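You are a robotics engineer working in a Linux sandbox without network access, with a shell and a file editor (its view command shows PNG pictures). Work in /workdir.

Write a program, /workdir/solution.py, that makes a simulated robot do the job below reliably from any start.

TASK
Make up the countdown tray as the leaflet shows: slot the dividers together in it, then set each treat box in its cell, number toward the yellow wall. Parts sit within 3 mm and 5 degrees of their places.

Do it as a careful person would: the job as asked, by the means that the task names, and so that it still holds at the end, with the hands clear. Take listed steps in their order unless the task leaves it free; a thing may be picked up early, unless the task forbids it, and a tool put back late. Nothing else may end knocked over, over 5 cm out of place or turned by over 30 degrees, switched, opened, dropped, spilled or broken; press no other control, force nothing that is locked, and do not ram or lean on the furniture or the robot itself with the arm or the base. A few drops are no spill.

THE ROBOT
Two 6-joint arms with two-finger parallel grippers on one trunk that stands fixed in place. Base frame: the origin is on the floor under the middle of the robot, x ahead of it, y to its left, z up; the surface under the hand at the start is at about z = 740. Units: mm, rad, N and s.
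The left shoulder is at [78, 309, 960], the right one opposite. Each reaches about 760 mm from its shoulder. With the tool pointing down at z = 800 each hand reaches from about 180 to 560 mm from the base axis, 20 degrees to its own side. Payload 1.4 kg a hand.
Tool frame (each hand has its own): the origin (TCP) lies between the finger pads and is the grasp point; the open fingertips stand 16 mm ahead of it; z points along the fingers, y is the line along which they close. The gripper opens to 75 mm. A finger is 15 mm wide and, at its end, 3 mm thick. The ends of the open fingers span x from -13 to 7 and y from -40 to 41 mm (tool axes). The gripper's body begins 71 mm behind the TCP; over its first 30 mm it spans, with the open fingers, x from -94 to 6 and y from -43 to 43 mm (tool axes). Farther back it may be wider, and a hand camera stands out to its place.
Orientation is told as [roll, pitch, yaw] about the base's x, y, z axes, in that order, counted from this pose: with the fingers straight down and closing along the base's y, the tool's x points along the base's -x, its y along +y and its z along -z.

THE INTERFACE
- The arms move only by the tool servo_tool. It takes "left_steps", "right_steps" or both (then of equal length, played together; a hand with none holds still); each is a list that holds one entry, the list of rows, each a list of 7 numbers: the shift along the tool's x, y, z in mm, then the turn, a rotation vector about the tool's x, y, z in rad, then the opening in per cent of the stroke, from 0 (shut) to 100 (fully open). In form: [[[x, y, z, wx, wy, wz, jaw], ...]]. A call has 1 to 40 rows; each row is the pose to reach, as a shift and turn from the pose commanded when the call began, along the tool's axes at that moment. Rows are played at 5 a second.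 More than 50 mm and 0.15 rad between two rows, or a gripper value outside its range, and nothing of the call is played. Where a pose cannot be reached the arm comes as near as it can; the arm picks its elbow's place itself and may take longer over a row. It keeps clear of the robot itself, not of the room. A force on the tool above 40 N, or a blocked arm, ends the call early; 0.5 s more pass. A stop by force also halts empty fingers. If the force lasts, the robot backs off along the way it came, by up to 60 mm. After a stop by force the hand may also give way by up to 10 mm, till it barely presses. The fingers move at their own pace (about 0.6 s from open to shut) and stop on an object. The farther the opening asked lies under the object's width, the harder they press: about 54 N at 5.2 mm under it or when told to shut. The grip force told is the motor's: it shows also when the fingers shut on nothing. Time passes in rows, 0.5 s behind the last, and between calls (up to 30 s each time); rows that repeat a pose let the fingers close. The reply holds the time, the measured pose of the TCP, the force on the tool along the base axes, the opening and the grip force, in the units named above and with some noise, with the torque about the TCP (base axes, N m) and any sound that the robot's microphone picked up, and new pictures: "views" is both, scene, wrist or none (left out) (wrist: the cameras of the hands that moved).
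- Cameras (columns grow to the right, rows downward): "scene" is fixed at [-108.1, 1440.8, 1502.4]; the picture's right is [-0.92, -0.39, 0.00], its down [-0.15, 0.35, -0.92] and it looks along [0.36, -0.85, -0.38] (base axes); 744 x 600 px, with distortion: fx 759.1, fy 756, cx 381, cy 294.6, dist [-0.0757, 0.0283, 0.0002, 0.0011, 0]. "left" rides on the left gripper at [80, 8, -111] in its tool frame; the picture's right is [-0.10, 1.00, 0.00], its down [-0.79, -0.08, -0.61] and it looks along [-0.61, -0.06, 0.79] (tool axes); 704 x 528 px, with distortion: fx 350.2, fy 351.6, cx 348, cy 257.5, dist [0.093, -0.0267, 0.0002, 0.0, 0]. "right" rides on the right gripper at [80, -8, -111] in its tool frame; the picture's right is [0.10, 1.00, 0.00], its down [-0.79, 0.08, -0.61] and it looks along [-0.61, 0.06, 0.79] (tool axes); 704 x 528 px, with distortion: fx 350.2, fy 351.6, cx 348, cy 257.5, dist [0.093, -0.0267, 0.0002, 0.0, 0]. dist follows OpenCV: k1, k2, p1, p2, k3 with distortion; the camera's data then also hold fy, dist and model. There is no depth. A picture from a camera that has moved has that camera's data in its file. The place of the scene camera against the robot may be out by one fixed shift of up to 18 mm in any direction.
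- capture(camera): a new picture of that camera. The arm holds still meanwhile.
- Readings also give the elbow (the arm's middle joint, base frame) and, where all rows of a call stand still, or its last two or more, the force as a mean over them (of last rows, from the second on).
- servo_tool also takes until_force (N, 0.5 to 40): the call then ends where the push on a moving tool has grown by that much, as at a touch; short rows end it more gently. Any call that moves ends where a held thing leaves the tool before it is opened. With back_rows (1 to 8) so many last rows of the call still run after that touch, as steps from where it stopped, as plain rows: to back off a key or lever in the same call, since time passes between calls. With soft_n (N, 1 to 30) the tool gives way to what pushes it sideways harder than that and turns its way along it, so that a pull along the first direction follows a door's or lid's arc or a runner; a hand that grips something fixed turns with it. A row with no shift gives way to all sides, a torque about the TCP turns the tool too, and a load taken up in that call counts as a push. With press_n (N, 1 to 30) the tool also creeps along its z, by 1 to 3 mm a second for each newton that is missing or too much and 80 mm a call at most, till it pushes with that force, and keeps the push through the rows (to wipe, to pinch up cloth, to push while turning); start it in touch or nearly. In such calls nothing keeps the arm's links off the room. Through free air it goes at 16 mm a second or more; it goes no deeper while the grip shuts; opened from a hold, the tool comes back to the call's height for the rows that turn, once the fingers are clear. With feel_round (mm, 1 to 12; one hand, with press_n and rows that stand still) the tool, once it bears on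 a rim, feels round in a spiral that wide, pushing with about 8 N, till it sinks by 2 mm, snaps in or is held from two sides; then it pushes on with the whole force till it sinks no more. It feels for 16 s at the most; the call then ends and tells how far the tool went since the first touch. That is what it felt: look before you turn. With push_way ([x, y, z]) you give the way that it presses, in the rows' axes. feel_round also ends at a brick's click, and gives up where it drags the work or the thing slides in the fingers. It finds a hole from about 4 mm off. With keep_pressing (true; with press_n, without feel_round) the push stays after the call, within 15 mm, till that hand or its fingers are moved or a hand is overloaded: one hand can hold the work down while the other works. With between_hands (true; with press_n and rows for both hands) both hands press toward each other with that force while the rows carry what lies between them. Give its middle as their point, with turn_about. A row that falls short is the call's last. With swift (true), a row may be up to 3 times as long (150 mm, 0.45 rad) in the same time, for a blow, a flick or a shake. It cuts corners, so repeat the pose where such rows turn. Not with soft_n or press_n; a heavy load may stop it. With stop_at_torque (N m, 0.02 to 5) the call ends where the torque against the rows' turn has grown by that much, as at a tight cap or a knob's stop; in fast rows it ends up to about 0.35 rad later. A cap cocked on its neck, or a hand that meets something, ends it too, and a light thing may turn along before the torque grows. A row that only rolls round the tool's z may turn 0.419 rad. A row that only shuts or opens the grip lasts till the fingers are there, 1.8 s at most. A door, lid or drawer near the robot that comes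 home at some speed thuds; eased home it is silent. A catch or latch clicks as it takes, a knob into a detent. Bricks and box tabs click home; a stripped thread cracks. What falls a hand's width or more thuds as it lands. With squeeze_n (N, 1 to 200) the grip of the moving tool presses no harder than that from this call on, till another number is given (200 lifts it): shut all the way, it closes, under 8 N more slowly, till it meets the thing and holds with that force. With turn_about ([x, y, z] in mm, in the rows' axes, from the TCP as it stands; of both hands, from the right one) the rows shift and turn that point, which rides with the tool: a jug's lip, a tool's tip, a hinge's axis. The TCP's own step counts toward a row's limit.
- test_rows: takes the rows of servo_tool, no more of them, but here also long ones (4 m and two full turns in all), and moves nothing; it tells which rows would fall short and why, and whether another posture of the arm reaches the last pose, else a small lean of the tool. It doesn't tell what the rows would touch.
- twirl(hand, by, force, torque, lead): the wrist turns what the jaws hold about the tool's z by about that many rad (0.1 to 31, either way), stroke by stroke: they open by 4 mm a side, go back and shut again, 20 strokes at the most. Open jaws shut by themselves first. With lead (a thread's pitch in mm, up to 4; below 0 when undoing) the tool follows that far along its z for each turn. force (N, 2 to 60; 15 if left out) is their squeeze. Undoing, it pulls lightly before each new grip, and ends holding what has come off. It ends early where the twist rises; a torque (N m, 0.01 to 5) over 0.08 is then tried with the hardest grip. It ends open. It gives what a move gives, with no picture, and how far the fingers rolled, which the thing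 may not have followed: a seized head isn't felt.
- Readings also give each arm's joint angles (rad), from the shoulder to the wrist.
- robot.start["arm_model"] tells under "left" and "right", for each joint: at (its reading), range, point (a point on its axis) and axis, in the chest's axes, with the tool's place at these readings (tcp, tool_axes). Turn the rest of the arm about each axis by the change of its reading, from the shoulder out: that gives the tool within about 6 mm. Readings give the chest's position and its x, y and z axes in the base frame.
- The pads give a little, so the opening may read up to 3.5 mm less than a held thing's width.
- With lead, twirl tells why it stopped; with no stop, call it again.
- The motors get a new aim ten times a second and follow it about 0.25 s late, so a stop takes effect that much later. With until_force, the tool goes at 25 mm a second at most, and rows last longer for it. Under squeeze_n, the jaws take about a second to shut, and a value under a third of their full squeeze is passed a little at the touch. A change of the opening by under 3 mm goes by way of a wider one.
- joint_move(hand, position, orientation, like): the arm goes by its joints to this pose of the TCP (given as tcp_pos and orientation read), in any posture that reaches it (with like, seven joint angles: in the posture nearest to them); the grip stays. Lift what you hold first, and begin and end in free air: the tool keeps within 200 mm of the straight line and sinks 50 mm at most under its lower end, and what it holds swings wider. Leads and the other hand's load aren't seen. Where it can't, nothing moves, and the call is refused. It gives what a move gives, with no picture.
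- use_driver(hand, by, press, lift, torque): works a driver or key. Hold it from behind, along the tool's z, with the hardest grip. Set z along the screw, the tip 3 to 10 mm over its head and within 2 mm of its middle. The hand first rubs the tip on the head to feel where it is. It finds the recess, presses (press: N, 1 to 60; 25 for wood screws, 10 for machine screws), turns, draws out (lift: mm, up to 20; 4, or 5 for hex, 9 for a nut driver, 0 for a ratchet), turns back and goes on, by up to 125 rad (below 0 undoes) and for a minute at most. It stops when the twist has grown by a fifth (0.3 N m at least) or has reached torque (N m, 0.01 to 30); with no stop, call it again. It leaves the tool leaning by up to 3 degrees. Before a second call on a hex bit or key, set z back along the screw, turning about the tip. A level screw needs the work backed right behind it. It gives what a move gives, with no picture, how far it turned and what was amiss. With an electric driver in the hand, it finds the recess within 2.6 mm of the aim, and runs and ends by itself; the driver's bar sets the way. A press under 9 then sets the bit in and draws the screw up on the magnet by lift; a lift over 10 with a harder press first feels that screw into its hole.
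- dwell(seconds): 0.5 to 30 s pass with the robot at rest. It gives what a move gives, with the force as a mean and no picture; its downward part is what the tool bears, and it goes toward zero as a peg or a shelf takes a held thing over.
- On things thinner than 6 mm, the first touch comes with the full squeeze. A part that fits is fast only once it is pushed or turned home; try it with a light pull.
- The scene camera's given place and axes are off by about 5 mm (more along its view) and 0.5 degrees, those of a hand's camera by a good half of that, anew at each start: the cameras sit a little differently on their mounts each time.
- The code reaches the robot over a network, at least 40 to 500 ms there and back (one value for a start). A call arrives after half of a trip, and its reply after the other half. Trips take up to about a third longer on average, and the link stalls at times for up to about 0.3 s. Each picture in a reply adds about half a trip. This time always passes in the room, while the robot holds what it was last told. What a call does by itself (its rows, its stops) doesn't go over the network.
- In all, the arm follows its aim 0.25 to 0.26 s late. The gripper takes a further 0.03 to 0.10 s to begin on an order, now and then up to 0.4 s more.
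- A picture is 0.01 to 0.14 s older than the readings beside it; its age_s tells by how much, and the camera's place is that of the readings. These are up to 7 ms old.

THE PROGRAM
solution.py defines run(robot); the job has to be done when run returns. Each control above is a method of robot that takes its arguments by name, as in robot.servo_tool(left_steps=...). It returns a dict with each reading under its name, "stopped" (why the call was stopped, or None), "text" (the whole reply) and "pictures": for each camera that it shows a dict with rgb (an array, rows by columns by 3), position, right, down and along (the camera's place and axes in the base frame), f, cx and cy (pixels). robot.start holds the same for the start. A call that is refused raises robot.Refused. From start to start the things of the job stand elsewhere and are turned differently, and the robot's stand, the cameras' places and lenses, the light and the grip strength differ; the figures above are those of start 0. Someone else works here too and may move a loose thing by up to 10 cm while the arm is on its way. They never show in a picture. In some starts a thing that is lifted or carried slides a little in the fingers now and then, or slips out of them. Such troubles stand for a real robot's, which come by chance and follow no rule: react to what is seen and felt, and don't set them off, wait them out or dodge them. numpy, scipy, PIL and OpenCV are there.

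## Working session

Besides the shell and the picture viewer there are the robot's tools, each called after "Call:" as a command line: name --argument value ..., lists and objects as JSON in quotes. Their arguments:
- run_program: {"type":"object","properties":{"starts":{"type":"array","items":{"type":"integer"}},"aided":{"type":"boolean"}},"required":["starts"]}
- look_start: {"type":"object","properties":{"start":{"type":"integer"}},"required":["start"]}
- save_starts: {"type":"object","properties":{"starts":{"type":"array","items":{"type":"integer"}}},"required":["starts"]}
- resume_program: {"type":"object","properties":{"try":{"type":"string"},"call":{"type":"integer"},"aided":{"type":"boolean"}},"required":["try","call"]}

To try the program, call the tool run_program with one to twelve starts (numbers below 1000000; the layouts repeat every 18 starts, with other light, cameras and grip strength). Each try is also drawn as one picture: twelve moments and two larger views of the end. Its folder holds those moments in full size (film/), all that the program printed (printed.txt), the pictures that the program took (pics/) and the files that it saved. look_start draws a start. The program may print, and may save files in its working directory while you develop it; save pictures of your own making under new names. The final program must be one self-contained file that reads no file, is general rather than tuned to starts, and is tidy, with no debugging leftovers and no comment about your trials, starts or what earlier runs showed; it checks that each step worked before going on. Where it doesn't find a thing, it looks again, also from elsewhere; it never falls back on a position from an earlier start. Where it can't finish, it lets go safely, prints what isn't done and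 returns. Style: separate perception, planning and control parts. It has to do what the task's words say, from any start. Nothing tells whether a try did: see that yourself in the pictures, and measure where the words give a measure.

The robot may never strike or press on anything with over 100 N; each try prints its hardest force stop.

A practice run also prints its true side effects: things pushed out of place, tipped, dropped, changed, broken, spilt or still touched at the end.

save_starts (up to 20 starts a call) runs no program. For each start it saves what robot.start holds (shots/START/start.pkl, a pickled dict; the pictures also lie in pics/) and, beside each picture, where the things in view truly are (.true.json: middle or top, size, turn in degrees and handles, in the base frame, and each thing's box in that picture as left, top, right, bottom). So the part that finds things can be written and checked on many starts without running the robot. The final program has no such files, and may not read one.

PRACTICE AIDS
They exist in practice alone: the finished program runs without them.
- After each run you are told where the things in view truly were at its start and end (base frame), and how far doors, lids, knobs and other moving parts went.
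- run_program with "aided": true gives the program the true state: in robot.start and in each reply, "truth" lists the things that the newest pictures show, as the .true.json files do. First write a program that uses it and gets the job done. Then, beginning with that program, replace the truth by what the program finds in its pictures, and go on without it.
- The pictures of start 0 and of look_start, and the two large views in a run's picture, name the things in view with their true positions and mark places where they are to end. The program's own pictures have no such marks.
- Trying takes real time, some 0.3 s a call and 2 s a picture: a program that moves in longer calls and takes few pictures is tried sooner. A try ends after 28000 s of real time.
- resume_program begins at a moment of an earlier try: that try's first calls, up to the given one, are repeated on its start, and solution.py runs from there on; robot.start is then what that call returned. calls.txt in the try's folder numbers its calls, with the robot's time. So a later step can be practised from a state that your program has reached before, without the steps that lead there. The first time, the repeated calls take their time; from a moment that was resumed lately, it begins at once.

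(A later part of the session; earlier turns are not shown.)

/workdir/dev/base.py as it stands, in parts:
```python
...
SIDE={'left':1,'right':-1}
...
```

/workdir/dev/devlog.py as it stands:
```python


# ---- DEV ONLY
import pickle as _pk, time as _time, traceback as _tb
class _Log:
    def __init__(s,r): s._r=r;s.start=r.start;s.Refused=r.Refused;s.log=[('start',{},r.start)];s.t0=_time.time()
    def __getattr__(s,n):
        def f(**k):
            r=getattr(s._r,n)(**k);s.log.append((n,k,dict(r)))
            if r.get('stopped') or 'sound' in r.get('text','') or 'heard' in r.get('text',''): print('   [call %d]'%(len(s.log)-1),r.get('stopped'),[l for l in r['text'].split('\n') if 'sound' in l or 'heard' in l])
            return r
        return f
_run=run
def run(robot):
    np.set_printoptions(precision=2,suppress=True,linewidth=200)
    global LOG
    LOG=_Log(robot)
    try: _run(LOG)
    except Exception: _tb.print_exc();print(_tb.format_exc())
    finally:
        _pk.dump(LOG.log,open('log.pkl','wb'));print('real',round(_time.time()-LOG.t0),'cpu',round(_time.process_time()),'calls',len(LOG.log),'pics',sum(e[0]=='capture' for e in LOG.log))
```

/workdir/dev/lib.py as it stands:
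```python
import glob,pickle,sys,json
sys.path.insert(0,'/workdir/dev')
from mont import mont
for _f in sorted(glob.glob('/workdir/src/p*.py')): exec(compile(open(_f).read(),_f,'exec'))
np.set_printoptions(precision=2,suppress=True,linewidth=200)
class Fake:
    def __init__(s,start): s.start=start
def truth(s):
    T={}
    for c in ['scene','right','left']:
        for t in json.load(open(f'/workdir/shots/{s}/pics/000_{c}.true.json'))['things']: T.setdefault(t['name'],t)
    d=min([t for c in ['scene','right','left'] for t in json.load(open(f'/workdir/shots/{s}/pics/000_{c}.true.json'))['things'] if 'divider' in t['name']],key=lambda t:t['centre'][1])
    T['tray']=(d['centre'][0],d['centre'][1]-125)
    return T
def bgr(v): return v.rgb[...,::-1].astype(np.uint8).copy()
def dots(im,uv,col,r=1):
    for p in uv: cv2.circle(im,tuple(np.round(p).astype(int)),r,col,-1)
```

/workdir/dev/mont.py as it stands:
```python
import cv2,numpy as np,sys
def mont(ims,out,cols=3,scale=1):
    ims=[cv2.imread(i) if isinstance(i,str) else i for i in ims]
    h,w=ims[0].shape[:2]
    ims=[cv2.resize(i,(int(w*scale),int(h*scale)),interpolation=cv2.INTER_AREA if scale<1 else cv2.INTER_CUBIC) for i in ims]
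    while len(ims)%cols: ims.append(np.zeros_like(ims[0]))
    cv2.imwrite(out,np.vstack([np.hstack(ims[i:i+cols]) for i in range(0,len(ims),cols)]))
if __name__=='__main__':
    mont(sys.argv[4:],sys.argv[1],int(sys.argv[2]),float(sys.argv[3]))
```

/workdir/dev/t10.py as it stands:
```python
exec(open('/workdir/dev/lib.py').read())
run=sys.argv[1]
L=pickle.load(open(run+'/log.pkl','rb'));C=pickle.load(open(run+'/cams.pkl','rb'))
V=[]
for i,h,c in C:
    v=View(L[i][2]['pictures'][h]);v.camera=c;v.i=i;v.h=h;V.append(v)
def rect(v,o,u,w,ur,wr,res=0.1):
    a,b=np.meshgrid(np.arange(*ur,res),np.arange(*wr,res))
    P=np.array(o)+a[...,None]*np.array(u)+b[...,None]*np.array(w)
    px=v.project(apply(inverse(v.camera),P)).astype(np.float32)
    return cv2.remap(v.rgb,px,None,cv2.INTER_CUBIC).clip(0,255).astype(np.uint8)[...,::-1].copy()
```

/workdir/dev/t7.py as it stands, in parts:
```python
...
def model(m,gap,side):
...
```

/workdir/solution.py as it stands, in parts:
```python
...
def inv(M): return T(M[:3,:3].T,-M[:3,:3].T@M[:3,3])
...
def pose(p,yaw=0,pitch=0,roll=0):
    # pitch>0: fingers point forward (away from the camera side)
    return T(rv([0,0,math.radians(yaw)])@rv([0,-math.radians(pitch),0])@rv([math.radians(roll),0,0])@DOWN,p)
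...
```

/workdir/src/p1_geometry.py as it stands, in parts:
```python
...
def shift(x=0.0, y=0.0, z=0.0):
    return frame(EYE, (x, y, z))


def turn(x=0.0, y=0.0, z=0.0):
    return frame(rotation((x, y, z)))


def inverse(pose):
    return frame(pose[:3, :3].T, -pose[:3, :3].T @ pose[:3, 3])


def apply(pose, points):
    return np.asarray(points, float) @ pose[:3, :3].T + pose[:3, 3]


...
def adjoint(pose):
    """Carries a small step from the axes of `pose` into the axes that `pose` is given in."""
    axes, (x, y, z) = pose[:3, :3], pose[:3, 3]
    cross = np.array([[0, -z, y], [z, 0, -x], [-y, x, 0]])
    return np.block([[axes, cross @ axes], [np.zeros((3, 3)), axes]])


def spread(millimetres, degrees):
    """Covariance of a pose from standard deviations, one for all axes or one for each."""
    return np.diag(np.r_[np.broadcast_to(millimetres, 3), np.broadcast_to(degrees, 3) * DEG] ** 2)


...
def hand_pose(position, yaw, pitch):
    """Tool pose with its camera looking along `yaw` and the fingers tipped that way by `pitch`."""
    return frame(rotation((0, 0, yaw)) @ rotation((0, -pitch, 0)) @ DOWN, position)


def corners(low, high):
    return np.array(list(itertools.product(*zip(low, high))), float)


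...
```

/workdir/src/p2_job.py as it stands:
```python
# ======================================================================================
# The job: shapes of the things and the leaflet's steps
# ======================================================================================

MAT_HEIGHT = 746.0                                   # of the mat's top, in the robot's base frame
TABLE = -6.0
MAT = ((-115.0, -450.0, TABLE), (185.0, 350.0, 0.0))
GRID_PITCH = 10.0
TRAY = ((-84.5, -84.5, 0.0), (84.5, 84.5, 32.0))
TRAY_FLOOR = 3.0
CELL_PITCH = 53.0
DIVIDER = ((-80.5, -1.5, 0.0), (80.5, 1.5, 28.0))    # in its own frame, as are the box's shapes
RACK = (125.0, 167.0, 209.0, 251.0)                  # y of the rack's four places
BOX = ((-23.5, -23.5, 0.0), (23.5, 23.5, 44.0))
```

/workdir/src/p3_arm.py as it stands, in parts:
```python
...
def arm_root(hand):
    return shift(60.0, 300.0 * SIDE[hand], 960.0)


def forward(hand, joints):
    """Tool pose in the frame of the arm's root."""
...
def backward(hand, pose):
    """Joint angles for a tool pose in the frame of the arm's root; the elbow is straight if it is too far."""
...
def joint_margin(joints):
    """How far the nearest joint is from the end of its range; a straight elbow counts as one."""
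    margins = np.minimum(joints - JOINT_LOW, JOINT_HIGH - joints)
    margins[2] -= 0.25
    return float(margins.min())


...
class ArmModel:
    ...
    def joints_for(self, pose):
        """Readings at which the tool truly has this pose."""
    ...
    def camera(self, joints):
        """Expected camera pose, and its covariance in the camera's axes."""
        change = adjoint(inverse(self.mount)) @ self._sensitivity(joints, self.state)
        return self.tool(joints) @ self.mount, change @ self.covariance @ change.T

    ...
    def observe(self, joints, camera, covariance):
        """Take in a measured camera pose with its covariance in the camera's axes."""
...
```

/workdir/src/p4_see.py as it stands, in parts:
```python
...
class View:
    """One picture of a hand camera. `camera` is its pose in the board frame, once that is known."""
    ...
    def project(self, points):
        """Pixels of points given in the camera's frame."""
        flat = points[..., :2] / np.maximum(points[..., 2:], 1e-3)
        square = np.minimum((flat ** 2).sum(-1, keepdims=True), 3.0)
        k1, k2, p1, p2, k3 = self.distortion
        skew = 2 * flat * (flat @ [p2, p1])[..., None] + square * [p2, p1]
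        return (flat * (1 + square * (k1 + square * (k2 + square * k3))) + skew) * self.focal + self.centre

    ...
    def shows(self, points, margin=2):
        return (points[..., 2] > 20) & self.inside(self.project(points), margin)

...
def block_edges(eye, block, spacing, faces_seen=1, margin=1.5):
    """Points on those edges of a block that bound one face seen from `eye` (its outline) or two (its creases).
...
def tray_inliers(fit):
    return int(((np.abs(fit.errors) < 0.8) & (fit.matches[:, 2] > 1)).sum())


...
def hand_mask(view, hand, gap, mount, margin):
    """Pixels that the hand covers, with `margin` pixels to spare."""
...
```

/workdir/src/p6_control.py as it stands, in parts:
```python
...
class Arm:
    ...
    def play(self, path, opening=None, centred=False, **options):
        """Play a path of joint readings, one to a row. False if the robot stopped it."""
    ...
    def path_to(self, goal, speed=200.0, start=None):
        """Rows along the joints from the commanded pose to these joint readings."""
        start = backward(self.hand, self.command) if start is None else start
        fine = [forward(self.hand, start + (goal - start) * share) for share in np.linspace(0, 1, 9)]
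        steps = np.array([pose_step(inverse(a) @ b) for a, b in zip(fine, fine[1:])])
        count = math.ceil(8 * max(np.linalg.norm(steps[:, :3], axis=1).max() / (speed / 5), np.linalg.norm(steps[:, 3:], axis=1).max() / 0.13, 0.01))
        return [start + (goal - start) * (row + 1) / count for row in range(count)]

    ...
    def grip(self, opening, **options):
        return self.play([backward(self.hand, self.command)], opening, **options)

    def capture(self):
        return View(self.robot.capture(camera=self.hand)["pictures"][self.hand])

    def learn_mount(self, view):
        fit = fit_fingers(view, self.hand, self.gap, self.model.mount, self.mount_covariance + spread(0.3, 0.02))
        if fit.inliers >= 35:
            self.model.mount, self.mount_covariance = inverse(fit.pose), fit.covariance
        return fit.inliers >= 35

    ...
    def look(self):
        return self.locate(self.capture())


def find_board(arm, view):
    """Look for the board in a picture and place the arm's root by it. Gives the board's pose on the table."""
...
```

View /workdir/pics/a.png

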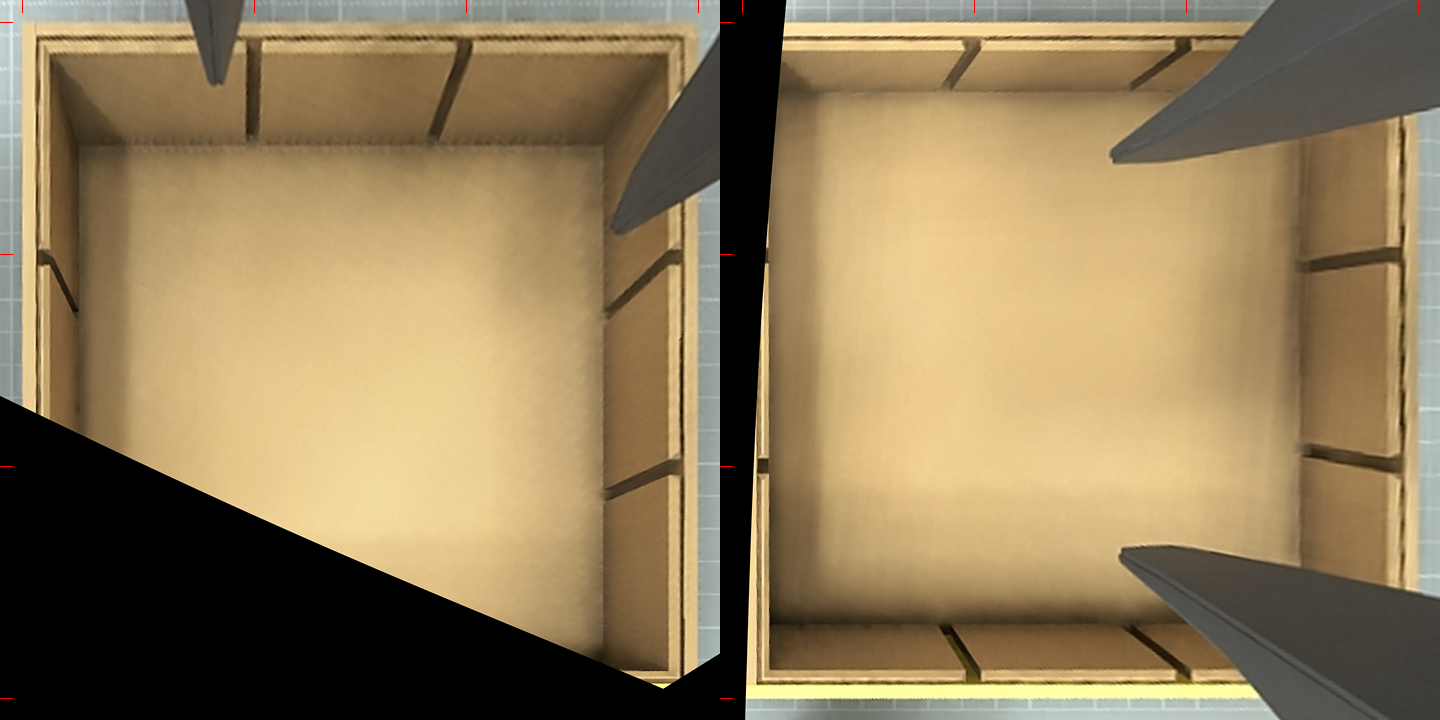

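View /workdir/pics/b.png

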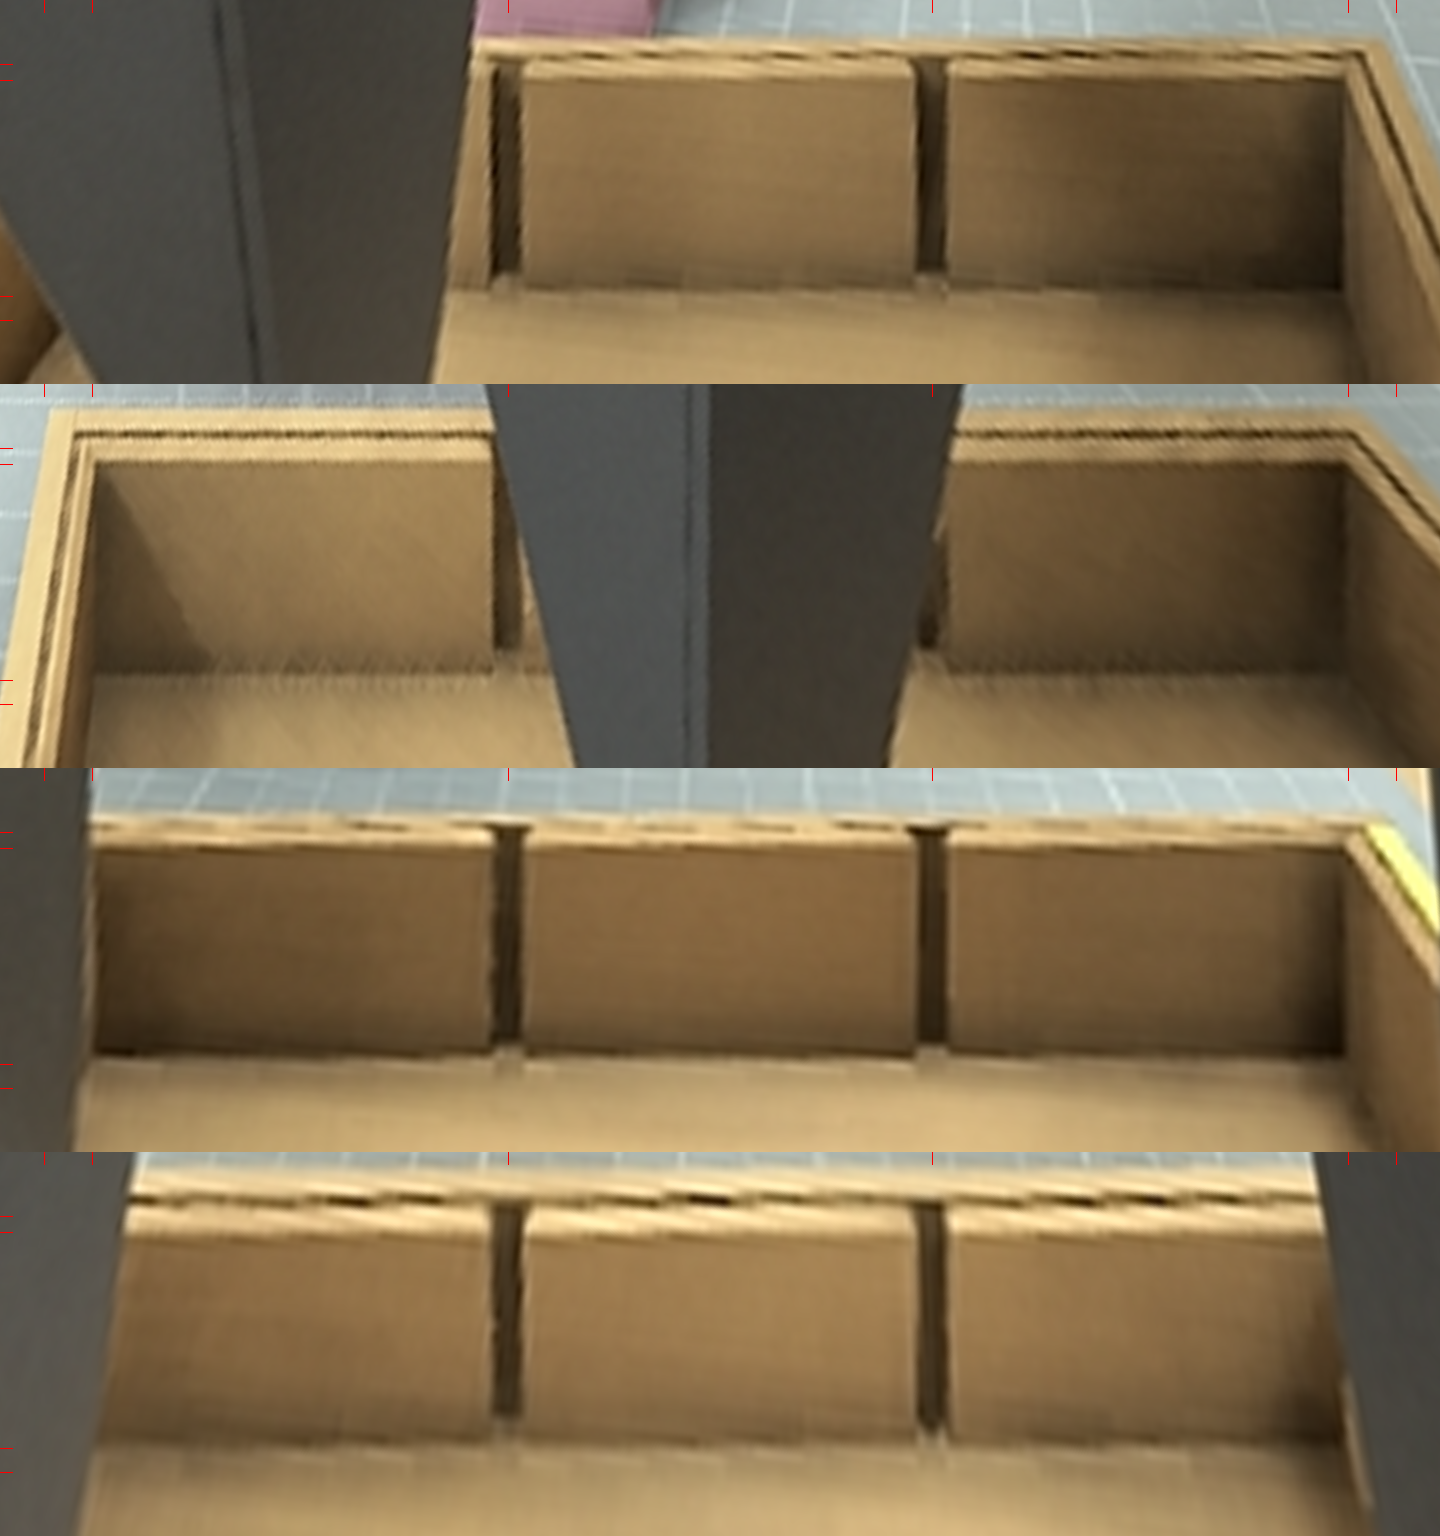

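```bash
cd /workdir; cat > dev/t11.py <<'E'
exec(open('/workdir/dev/t10.py').read())
D={v.i:v for v in V}
def grid(im,ur,wr,res,us,ws):
    for u in us: cv2.line(im,(int(round((u-ur[0])/res)),0),(int(round((u-ur[0])/res)),12),(0,0,255),1)
    for w in ws: cv2.line(im,(0,int(round((w-wr[0])/res))),(12,int(round((w-wr[0])/res))),(0,0,255),1)
    return im
ims=[]
for i,y in ((11,251),(11,209),(11,167),(36,167)):
    ur=(-90,90);wr=(-36,6);res=.125
    im=rect(D[i],(0,y+1.5,0),(-1,0,0),(0,0,-1),ur,wr,res)
    im=(255*(im/255.)**0.6).astype(np.uint8)
    ims.append(grid(im,ur,wr,res,(-80.5,80.5,-26.5,26.5),(0,-14,-28)))
mont(ims,'pics/b.png',1,1)
E
python dev/t11.py runs/004_start12; python -c "
import json
for t in json.load(open('shots/12/pics/000_scene.true.json'))['things']+json.load(open('shots/15/pics/000_scene.true.json'))['things']: print(t['name'],t['centre'],t['yaw'],t['tilt'],t['foot_top_z'])"
```

```text
black divider [480.0, 170.0, 760.0] 0.0 0 [746.0, 774.0]
purple divider [480.0, 212.0, 760.0] 0.0 0 [746.0, 774.0]
black divider [480.0, 254.0, 760.0] 0.0 0 [746.0, 774.0]
purple divider [480.0, 296.0, 760.0] 0.0 0 [746.0, 774.0]
orange treat box [564.0, -394.0, 775.0] 5.0 0 [746.0, 803.0]
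white treat box [610.0, 419.0, 772.0] -134.0 7 [740.0, 804.0]
green treat box [633.0, -14.0, 775.0] -101.0 0 [746.0, 803.0]
purple treat box [232.0, -221.0, 769.0] -65.0 0 [740.0, 797.0]
yellow treat box [344.0, 252.0, 772.0] -174.0 9 [740.0, 804.0]
red treat box [441.0, -231.0, 775.0] 123.0 0 [746.0, 803.0]
teal treat box [476.0, -87.0, 775.0] -110.0 0 [746.0, 803.0]
pink treat box [375.0, 359.0, 775.0] -8.0 0 [746.0, 803.0]
black treat box [532.0, -207.0, 775.0] -85.0 0 [746.0, 803.0]
countdown tray [480.0, 45.0, 762.0] -90.0 0 [746.0, 778.0]
countdown project board [515.0, -5.0, 747.0] -90.0 0 [740.0, 754.0]
black divider [480.0, 220.0, 760.0] 0.0 0 [746.0, 774.0]
purple divider [480.0, 262.0, 760.0] 0.0 0 [746.0, 774.0]
black divider [480.0, 304.0, 760.0] 0.0 0 [746.0, 774.0]
purple divider [480.0, 346.0, 760.0] 0.0 0 [746.0, 774.0]
orange treat box [639.0, -297.0, 775.0] -173.0 0 [746.0, 803.0]
white treat box [336.0, 155.0, 772.0] -14.0 8 [740.0, 803.0]
green treat box [463.0, -195.0, 775.0] -47.0 0 [746.0, 803.0]
purple treat box [373.0, -376.0, 772.0] -90.0 9 [740.0, 804.0]
yellow treat box [507.0, 518.0, 769.0] 61.0 0 [740.0, 797.0]
red treat box [585.0, -427.0, 769.0] 102.0 0 [740.0, 797.0]
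teal treat box [547.0, -127.0, 775.0] 66.0 0 [746.0, 803.0]
pink treat box [641.0, 139.0, 775.0] 0.0 0 [746.0, 803.0]
black treat box [437.0, -334.0, 775.0] -102.0 0 [746.0, 803.0]
```

View /workdir/pics/b.png

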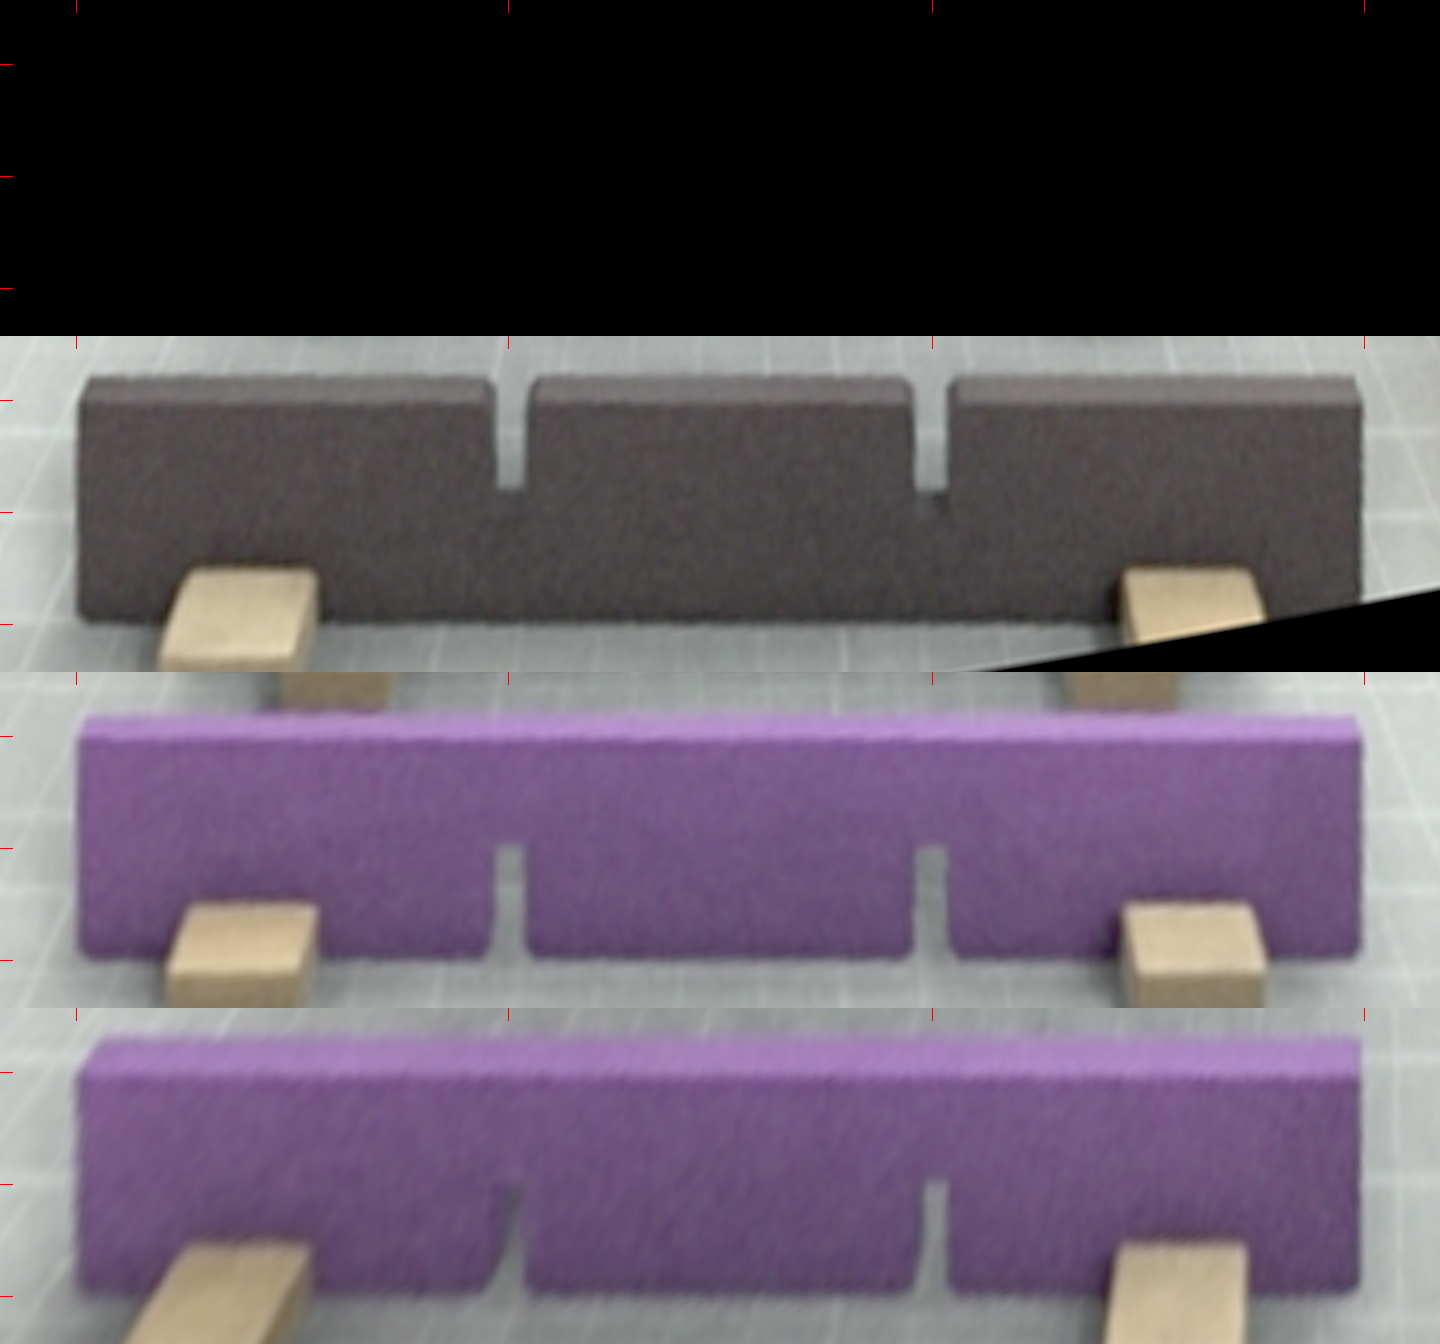

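```bash
cd /workdir; cat > dev/t11.py <<'E'
exec(open('/workdir/dev/t10.py').read())
D={v.i:v for v in V}
T=truth(12);items=[]
for n,t in T.items():
    if 'treat' not in n or t['tilt']: continue
    P=shift(t['centre'][0]-480,t['centre'][1]-45,t['foot_top_z'][0]-746)@turn(z=t['yaw']*DEG)
    for v in V:
        c=apply(inverse(v.camera)@P,corners((-24,-24,0),(24,24,58)))
        if v.shows(c).all():
            m=hand_mask(v,v.h,75,Arm(Fake(L[0][2]),v.h).model.mount,2);px=v.project(c).astype(int)
            if not m[px[:,1],px[:,0]].any(): items.append((c[:,2].mean(),n,v.i,P))
items.sort(key=lambda t:t[0]);ims=[]
for d,n,i,P in items[:12]:
    v=D[i];print(round(d),n,i,apply(inverse(P),v.camera[:3,3]).round())
    M=inverse(v.camera)@P;c=v.project(apply(M,(0,0,28)));k=6*d/170;k=min(k,7)
    A=np.array([[k,0,240-k*c[0]],[0,k,240-k*c[1]]]);im=cv2.warpAffine(bgr(v),A,(480,480),flags=cv2.INTER_CUBIC)
    eye=inverse(M)[:3,3]
    for f in (1,2):
        p,_=block_edges(eye,BOX,4,f);dots(im,v.project(apply(M,p))@A[:,:2].T+A[:,2],(0,0,255),1)
    dots(im,v.project(apply(M,np.array([(11,0,58),(0,11,58),(0,0,44.)])))@A[:,:2].T+A[:,2],(255,0,0),2)
    ims.append(im[::-1,::-1])
mont(ims,'pics/b.png',4,.8)
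E
python dev/t11.py runs/004_start12
```

```text
222 teal treat box 207 [  57. -124.  237.]
238 teal treat box 195 [ 92. -60. 256.]
243 teal treat box 175 [  92. -187.  181.]
244 teal treat box 189 [  68. -149.  234.]
249 teal treat box 181 [ -14. -121.  276.]
250 black treat box 175 [-120. -253.  181.]
250 teal treat box 203 [  50. -122.  249.]
253 teal treat box 173 [  80. -116.  275.]
272 black treat box 203 [-130. -177.  249.]
274 teal treat box 17 [ -17. -220.  256.]
275 teal treat box 28 [-151. -170.  307.]
276 teal treat box 187 [  61. -168.  286.]
```

View /workdir/pics/b.png

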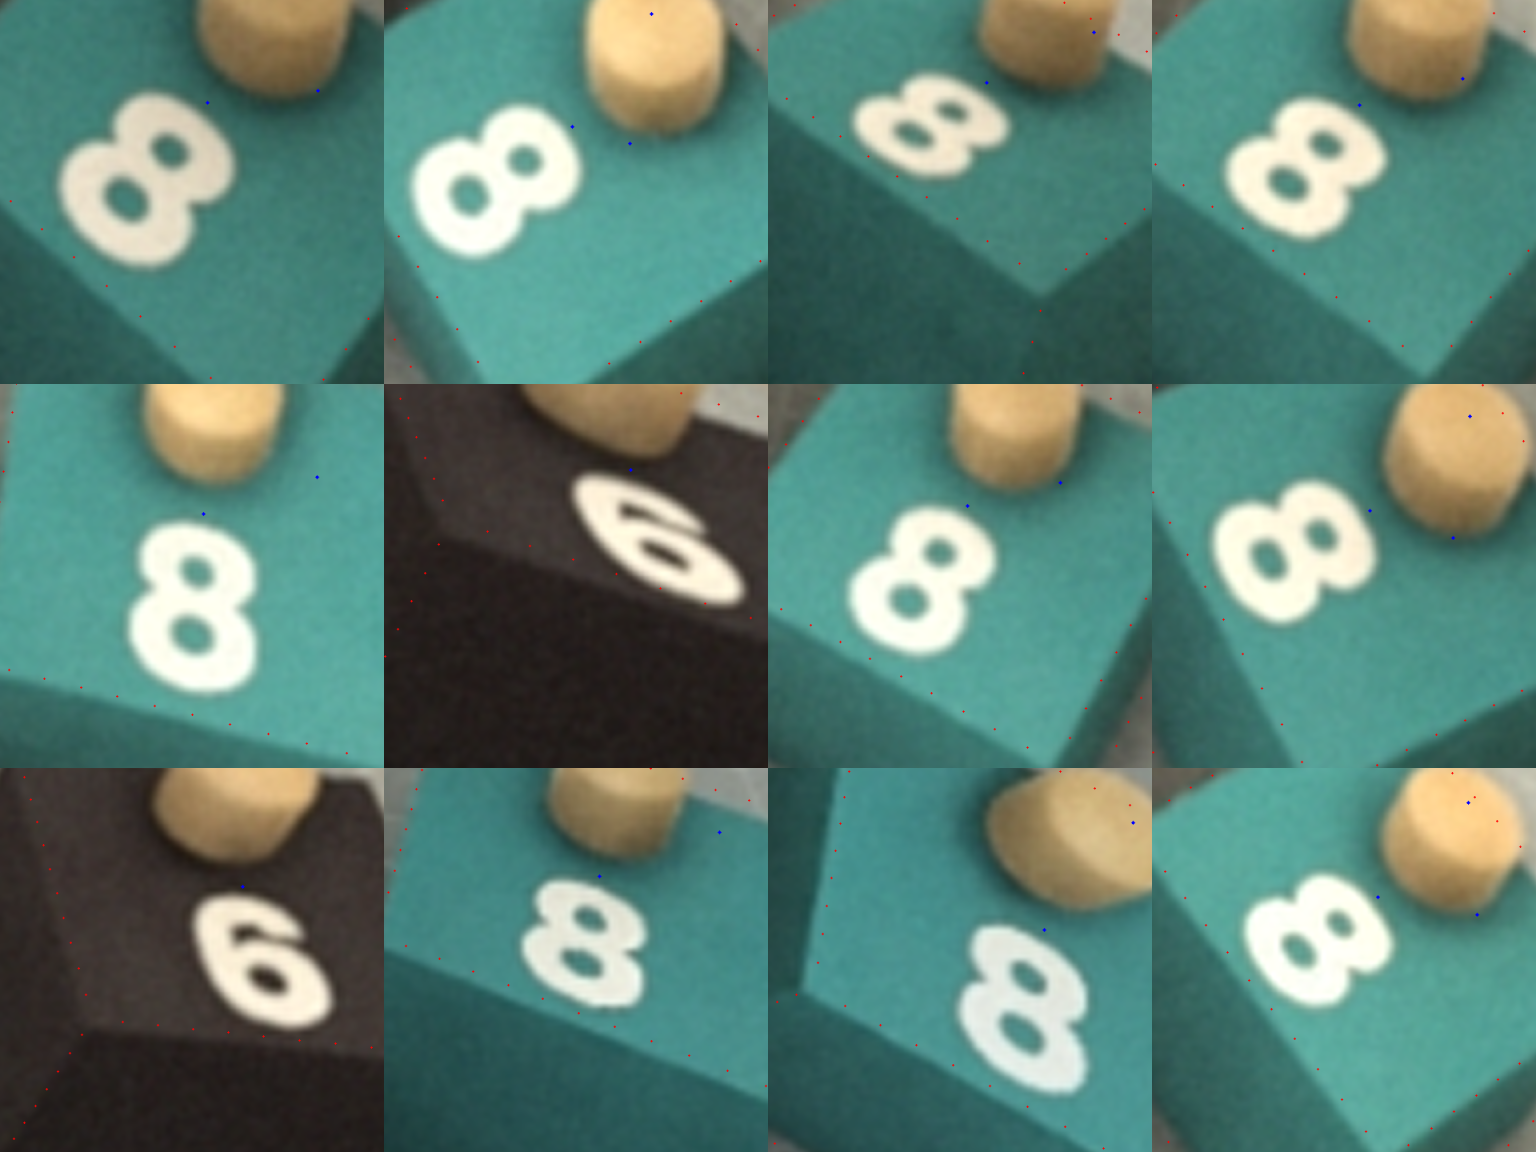

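```bash
cd /workdir; cat > dev/t11.py <<'E'
exec(open('/workdir/dev/t10.py').read())
D={v.i:v for v in V}
T=truth(12);ims=[]
for n in ('teal treat box','black treat box','red treat box'):
    t=T[n]
    P=shift(t['centre'][0]-480,t['centre'][1]-45,t['foot_top_z'][0]-746)@turn(z=(t['yaw']+90)*DEG);vs=[]
    for v in V:
        c=apply(inverse(v.camera)@P,corners((-24,-24,0),(24,24,58)))
        if v.shows(c).all():
            m=hand_mask(v,v.h,75,Arm(Fake(L[0][2]),v.h).model.mount,2);px=v.project(c).astype(int)
            if not m[px[:,1],px[:,0]].any() and c[:,2].mean()<400: vs.append(v)
    print(n,len(vs))
    def stack(z,ur,wr,res=.25): return np.array([rect(v,apply(P,(0,0,z)),P[:3,0],P[:3,1],ur,wr,res).astype(float) for v in vs])
    for z in np.arange(42,46.1,.5):
        S=stack(z,(-22,0),(-10,10)).sum(-1);S=(S-S.mean((1,2),keepdims=True))/S.std((1,2),keepdims=True);print(z,round(S.var(0).mean(),3),end='; ')
    print()
    for z in (44,57.5):
        im=stack(z,(-30,30),(-30,30),.125).mean(0).astype(np.uint8)
        for u in (-23.5,23.5,0): cv2.line(im,(int((u+30)*8),0),(int((u+30)*8),30),(0,0,255),1);cv2.line(im,(0,int((u+30)*8)),(30,int((u+30)*8)),(0,0,255),1)
        cv2.circle(im,(int(41*8),240),7*8,(255,0,0),1);ims.append(im)
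mont(ims[::2]+ims[1::2],'pics/b.png',3,1)
E
python dev/t11.py runs/004_start12
```

```text
teal treat box 17
42.0 0.037; 42.5 0.014; 43.0 0.039; 43.5 0.101; 44.0 0.182; 44.5 0.263; 45.0 0.332; 45.5 0.386; 46.0 0.429; 
black treat box 5
42.0 0.023; 42.5 0.01; 43.0 0.028; 43.5 0.071; 44.0 0.128; 44.5 0.186; 45.0 0.238; 45.5 0.278; 46.0 0.307; 
red treat box 3
42.0 0.019; 42.5 0.016; 43.0 0.026; 43.5 0.05; 44.0 0.087; 44.5 0.132; 45.0 0.18; 45.5 0.224; 46.0 0.256; 
```

View /workdir/pics/b.png

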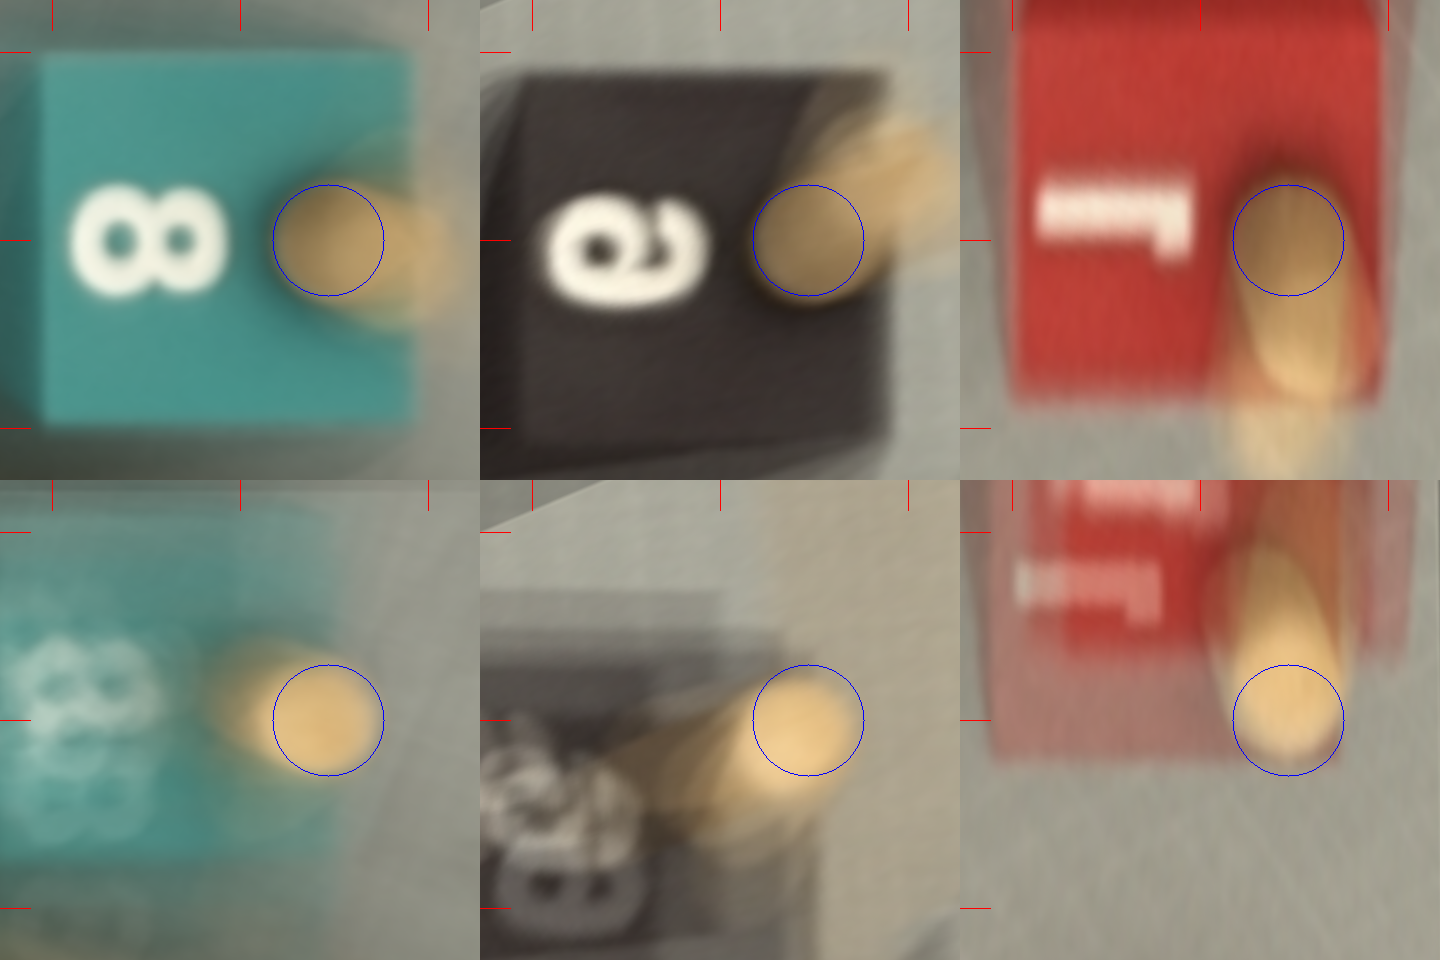

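```bash
cd /workdir; cat > dev/t12.py <<'E'
exec(open('/workdir/dev/lib.py').read())
def mg(h,tr,pose):
    root=shift(-tr[0],-tr[1],-746)@arm_root(h)
    return min(joint_margin(backward(h,inverse(root)@shift(z=dz)@pose)) for dz in (0,45))
seen=set()
for s in range(18):
    tr=truth(s)['tray']
    if tr in seen: continue
    seen.add(tr);print(s,tr)
    places=[shift(26.5,0,4)@turn(z=90*DEG),shift(-26.5,0,4)@turn(z=90*DEG),shift(0,-26.5,4),shift(0,26.5,4)]
    for k,pl in enumerate(places):
      for ry in (RACK[0],RACK[2]) if k<2 else (RACK[1],RACK[3]):
        o=''
        for h in SIDE:
            for flip in (0,1):
                ok=[p for p in range(-20,50,5) if min(mg(h,tr,shift(y=ry)@hand_pose((-10,0,30),0,p*DEG)),mg(h,tr,pl@turn(z=flip*math.pi)@hand_pose((-10,0,30),0,p*DEG)))>0.08]
                if ok: o+=f' {h}{flip}:{ok[0]}..{ok[-1]}'
        print('   ',k,ry,o)
E
python dev/t12.py
```

```text
0 (530.0, 45.0)
    0 125.0  left1:35..45
    0 209.0  left1:35..45
    1 125.0  left1:10..45
    1 209.0  left1:10..45
    2 167.0  left0:20..45
    2 251.0  left0:20..45
    3 167.0  left0:10..45
    3 251.0  left0:10..45
1 (480.0, -155.0)
    0 125.0  right0:5..45 right1:5..20
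    0 209.0  right0:20..45 right1:20..20
    1 125.0  left1:35..45 right0:5..45 right1:5..15
    1 209.0  left1:35..45 right0:20..45
    2 167.0  right0:10..45
    2 251.0  right0:30..45
    3 167.0  left0:40..45 right0:10..45
    3 251.0  left0:40..45 right0:30..45
2 (530.0, -5.0)
    0 125.0  left1:40..45 right0:45..45
    0 209.0  left1:40..45
    1 125.0  left1:20..45 right0:45..45
    1 209.0  left1:20..45
    2 167.0  left0:25..45
    2 251.0  left0:25..45
    3 167.0  left0:20..45
    3 251.0  left0:20..45
3 (480.0, -55.0)
    0 125.0  left1:30..45 right0:25..45
    0 209.0  left1:30..45 right0:45..45
    1 125.0  left1:15..45 right0:25..45
    1 209.0  left1:15..45 right0:45..45
    2 167.0  left0:25..45 right0:35..45
    2 251.0  left0:25..45
    3 167.0  left0:15..45 right0:35..45
    3 251.0  left0:15..45
5 (530.0, 145.0)
    0 125.0  left0:0..5 left1:15..45
    0 209.0  left0:0..5 left1:15..45
    1 125.0  left0:0..15 left1:0..45
    1 209.0  left0:0..15 left1:0..45
    2 167.0  left0:5..45
    2 251.0  left0:5..45
    3 167.0  left0:5..45
    3 251.0  left0:5..45
6 (530.0, 195.0)
    0 125.0  left0:0..15 left1:0..45
    0 209.0  left0:0..15 left1:0..45
    1 125.0  left0:0..30 left1:0..45
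    1 209.0  left0:0..30 left1:0..45
    2 167.0  left0:5..45
    2 251.0  left0:5..45
    3 167.0  left0:0..45
    3 251.0  left0:5..45
7 (530.0, 95.0)
    0 125.0  left1:25..45
    0 209.0  left1:25..45
    1 125.0  left0:0..5 left1:0..45
    1 209.0  left0:0..5 left1:0..45
    2 167.0  left0:10..45
    2 251.0  left0:10..45
    3 167.0  left0:5..45
    3 251.0  left0:5..45
10 (480.0, -5.0)
    0 125.0  left1:20..45 right0:35..45
    0 209.0  left1:20..45
    1 125.0  left1:5..45 right0:35..45
    1 209.0  left1:5..45
    2 167.0  left0:15..45
    2 251.0  left0:15..45
    3 167.0  left0:5..45
    3 251.0  left0:5..45
12 (480.0, 45.0)
    0 125.0  left1:10..45
    0 209.0  left1:10..45
    1 125.0  left1:-10..45
    1 209.0  left1:-10..45
    2 167.0  left0:5..45
    2 251.0  left0:5..45
    3 167.0  left0:0..45
    3 251.0  left0:0..45
15 (480.0, 95.0)
    0 125.0  left0:-10..5 left1:-5..45
    0 209.0  left0:-10..5 left1:-5..45
    1 125.0  left0:-10..-5 left1:-10..45
    1 209.0  left0:-10..-5 left1:-10..45
    2 167.0  left0:0..45
    2 251.0  left0:0..45
    3 167.0  left0:-5..45
    3 251.0  left0:-5..45
```

```bash
cd /workdir; sed -i 's/^TRAY_FLOOR = 3.0/TRAY_FLOOR = 4.0/; s/^BOX = .*/BOX = ((-23.5, -23.5, 0.0), (23.5, 23.5, 42.5))/' src/p2_job.py
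cat > dev/e2.py <<'E'
def settle(arm,pose,tries=3,tol=0.6,speed=200):
    goal=arm.model.joints_for(pose);bias=getattr(arm,'bias',np.zeros(6))
    for k in range(tries):
        path=arm.path_to(goal+bias,speed);path+=[path[-1]+s*DITHER_SHARES for s in DITHER]+[path[-1]]
        arm.play(path,None,True)
        e=arm.pose[:3,3]-pose[:3,3];print('   settle',e,(arm.joints-goal)*1000,bias*1000)
        bias=bias+0.5*(goal-arm.joints);arm.bias=bias
        if np.linalg.norm(e*[1,1,.3])<tol: break
def glide(arm,pose,step=3.,amp=0.012,**o):
    a=backward(arm.hand,arm.command);b=arm.model.joints_for(pose)+arm.bias
    n=max(1,int(np.linalg.norm(forward(arm.hand,b)[:3,3]-arm.command[:3,3])/step))
    path=[a+(b-a)*(i+1)/n+amp*(-1)**i*DITHER_SHARES for i in range(n)]
    path+=[b+s*(-1)**n*DITHER_SHARES for s in DITHER[2:]]+[b]
    arm.play(path,None,True,**o);print('   glide',arm.pose[:3,3]-pose[:3,3],(arm.joints-b+arm.bias)*1000,LOG.log[-1][2][arm.hand+'_ft_force'])
def see(arm,tag):
    p0=arm.pose;v=arm.look();print(len(LOG.log)-1,tag,v.on_board,v.fit.inliers,tray_inliers(v.fit),'pose',arm.pose[:3,3],'surprise',arm.pose[:3,3]-p0[:3,3],'gap',arm.gap);return v
def run(robot):
    arms={h:Arm(robot,h) for h in SIDE};Lf,Rt=arms['left'],arms['right']
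    for h,a in arms.items(): a.learn_mount(View(robot.start['pictures'][h]))
    for h,a in arms.items(): a.go(hand_pose((290,260*SIDE[h],370),-25*DEG*SIDE[h],12*DEG))
    for h,a in arms.items():
        v=a.capture();a.learn_mount(v);b=find_board(a,v);print(h,b and (b[0][:2,3],b[1].inliers,tray_inliers(b[1])))
        a.board=b[0];a.model.root=inverse(b[0])@a.model.root;f=b[1]
        a.model.observe(a.joints,inverse(f.pose),adjoint(f.pose)@np.linalg.inv(f.information + np.linalg.inv(spread(100, 30)))@adjoint(f.pose).T)
        for p,y,pt in (((260,330,370),25,0),((330,330,340),20,30)):
            a.go(inverse(a.board)@hand_pose((p[0],p[1]*SIDE[h],p[2]),y*DEG*SIDE[h],pt*DEG));see(a,'survey')
    # other hand's shape
    Rt.go(inverse(Rt.board)@hand_pose((380,-150,150),0,0));see(Rt,'posed')
    Lf.go(inverse(Lf.board)@hand_pose((330,120,270),-90*DEG,35*DEG));see(Lf,'hand side')
    Rt.go(inverse(Rt.board)@hand_pose((380,-150,150),-90*DEG,0));see(Lf,'hand back')
    Rt.go(inverse(Rt.board)@hand_pose((260,-330,370),0,0))
    a=Lf
    for y,pitch,place in ((125,20,shift(-26.5,0,4)@turn(z=-90*DEG)),):
        g=hand_pose((-10,0,32),0,pitch*DEG);pick=shift(y=y)@g
        a.go(shift(z=80)@pick);see(a,'above')
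        a.go(shift(z=20)@pick,opening=25);settle(a,shift(z=20)@pick);see(a,'near');settle(a,shift(z=20)@pick)
        glide(a,pick);see(a,'at')
        a.grip(0);print(LOG.log[-1][2]['text']);see(a,'shut')
        held=inverse(a.pose)@shift(y=y)
        glide(a,shift(z=20)@pick);see(a,'lifted')
        goal=place@inverse(held)
        a.go(shift(z=60)@pick,shift(z=60)@goal);see(a,'over')
        settle(a,shift(z=36)@goal);see(a,'hover');settle(a,shift(z=33)@goal);see(a,'hover2')
        glide(a,shift(z=20)@goal,2);see(a,'in')
        glide(a,shift(z=8)@goal,2);see(a,'in2')
        glide(a,shift(z=-4)@goal,2);see(a,'home')
        a.grip(15);a.go(shift(z=70)@goal,speed=60);see(a,'left')
        a.grip(75);see(a,'open')
    # touch the mat with the shut fingers
    a.grip(0)
    t=hand_pose((-100,105,30),-20*DEG,15*DEG);a.go(shift(z=50)@t);settle(a,t);see(a,'pre touch')
    for z in (20,14,8,2):
        glide(a,shift(z=z-30)@t,2);see(a,'touch %d'%z)
    a.go(shift(z=50)@t,speed=60)
    # push the tray from inside
    t=hand_pose((-58,50,38),0,20*DEG);a.go(shift(z=50)@t);settle(a,shift(z=20)@t);glide(a,t);see(a,'inside')
    glide(a,shift(y=36)@t,2);see(a,'pushed')
    glide(a,shift(y=15)@t,3);a.go(shift(z=100)@t,speed=80);see(a,'end')
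E
cat > dev/build.sh <<'E'
#!/bin/bash
# usage: build.sh [extra dev files...]
cd /workdir; cat src/p*.py "$@" > solution.py; python -c "import ast;ast.parse(open('solution.py').read())"
E
chmod +x dev/build.sh; dev/build.sh dev/e2.py dev/devlog.py; python -c "
import json
for t in json.load(open('shots/2/pics/000_scene.true.json'))['things']: print(t['name'],t['centre'],t['yaw'],t['tilt'],t['foot_top_z'])"
```

```text
black divider [530.0, 120.0, 760.0] 0.0 0 [746.0, 774.0]
purple divider [530.0, 162.0, 760.0] 0.0 0 [746.0, 774.0]
black divider [530.0, 204.0, 760.0] 0.0 0 [746.0, 774.0]
purple divider [530.0, 246.0, 760.0] 0.0 0 [746.0, 774.0]
orange treat box [578.0, -521.0, 769.0] -162.0 0 [740.0, 797.0]
white treat box [500.0, 422.0, 769.0] 77.0 0 [740.0, 797.0]
green treat box [462.0, -233.0, 775.0] 153.0 0 [746.0, 803.0]
purple treat box [688.0, -425.0, 775.0] 76.0 0 [746.0, 803.0]
yellow treat box [404.0, 365.0, 772.0] 40.0 9 [740.0, 804.0]
red treat box [661.0, -244.0, 775.0] -32.0 0 [746.0, 803.0]
teal treat box [542.0, -148.0, 775.0] -57.0 0 [746.0, 803.0]
pink treat box [676.0, 370.0, 772.0] 84.0 9 [740.0, 804.0]
black treat box [461.0, -335.0, 775.0] -30.0 0 [746.0, 803.0]
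countdown tray [530.0, -5.0, 762.0] -90.0 0 [746.0, 778.0]
countdown project board [565.0, -55.0, 747.0] -90.0 0 [740.0, 754.0]
```

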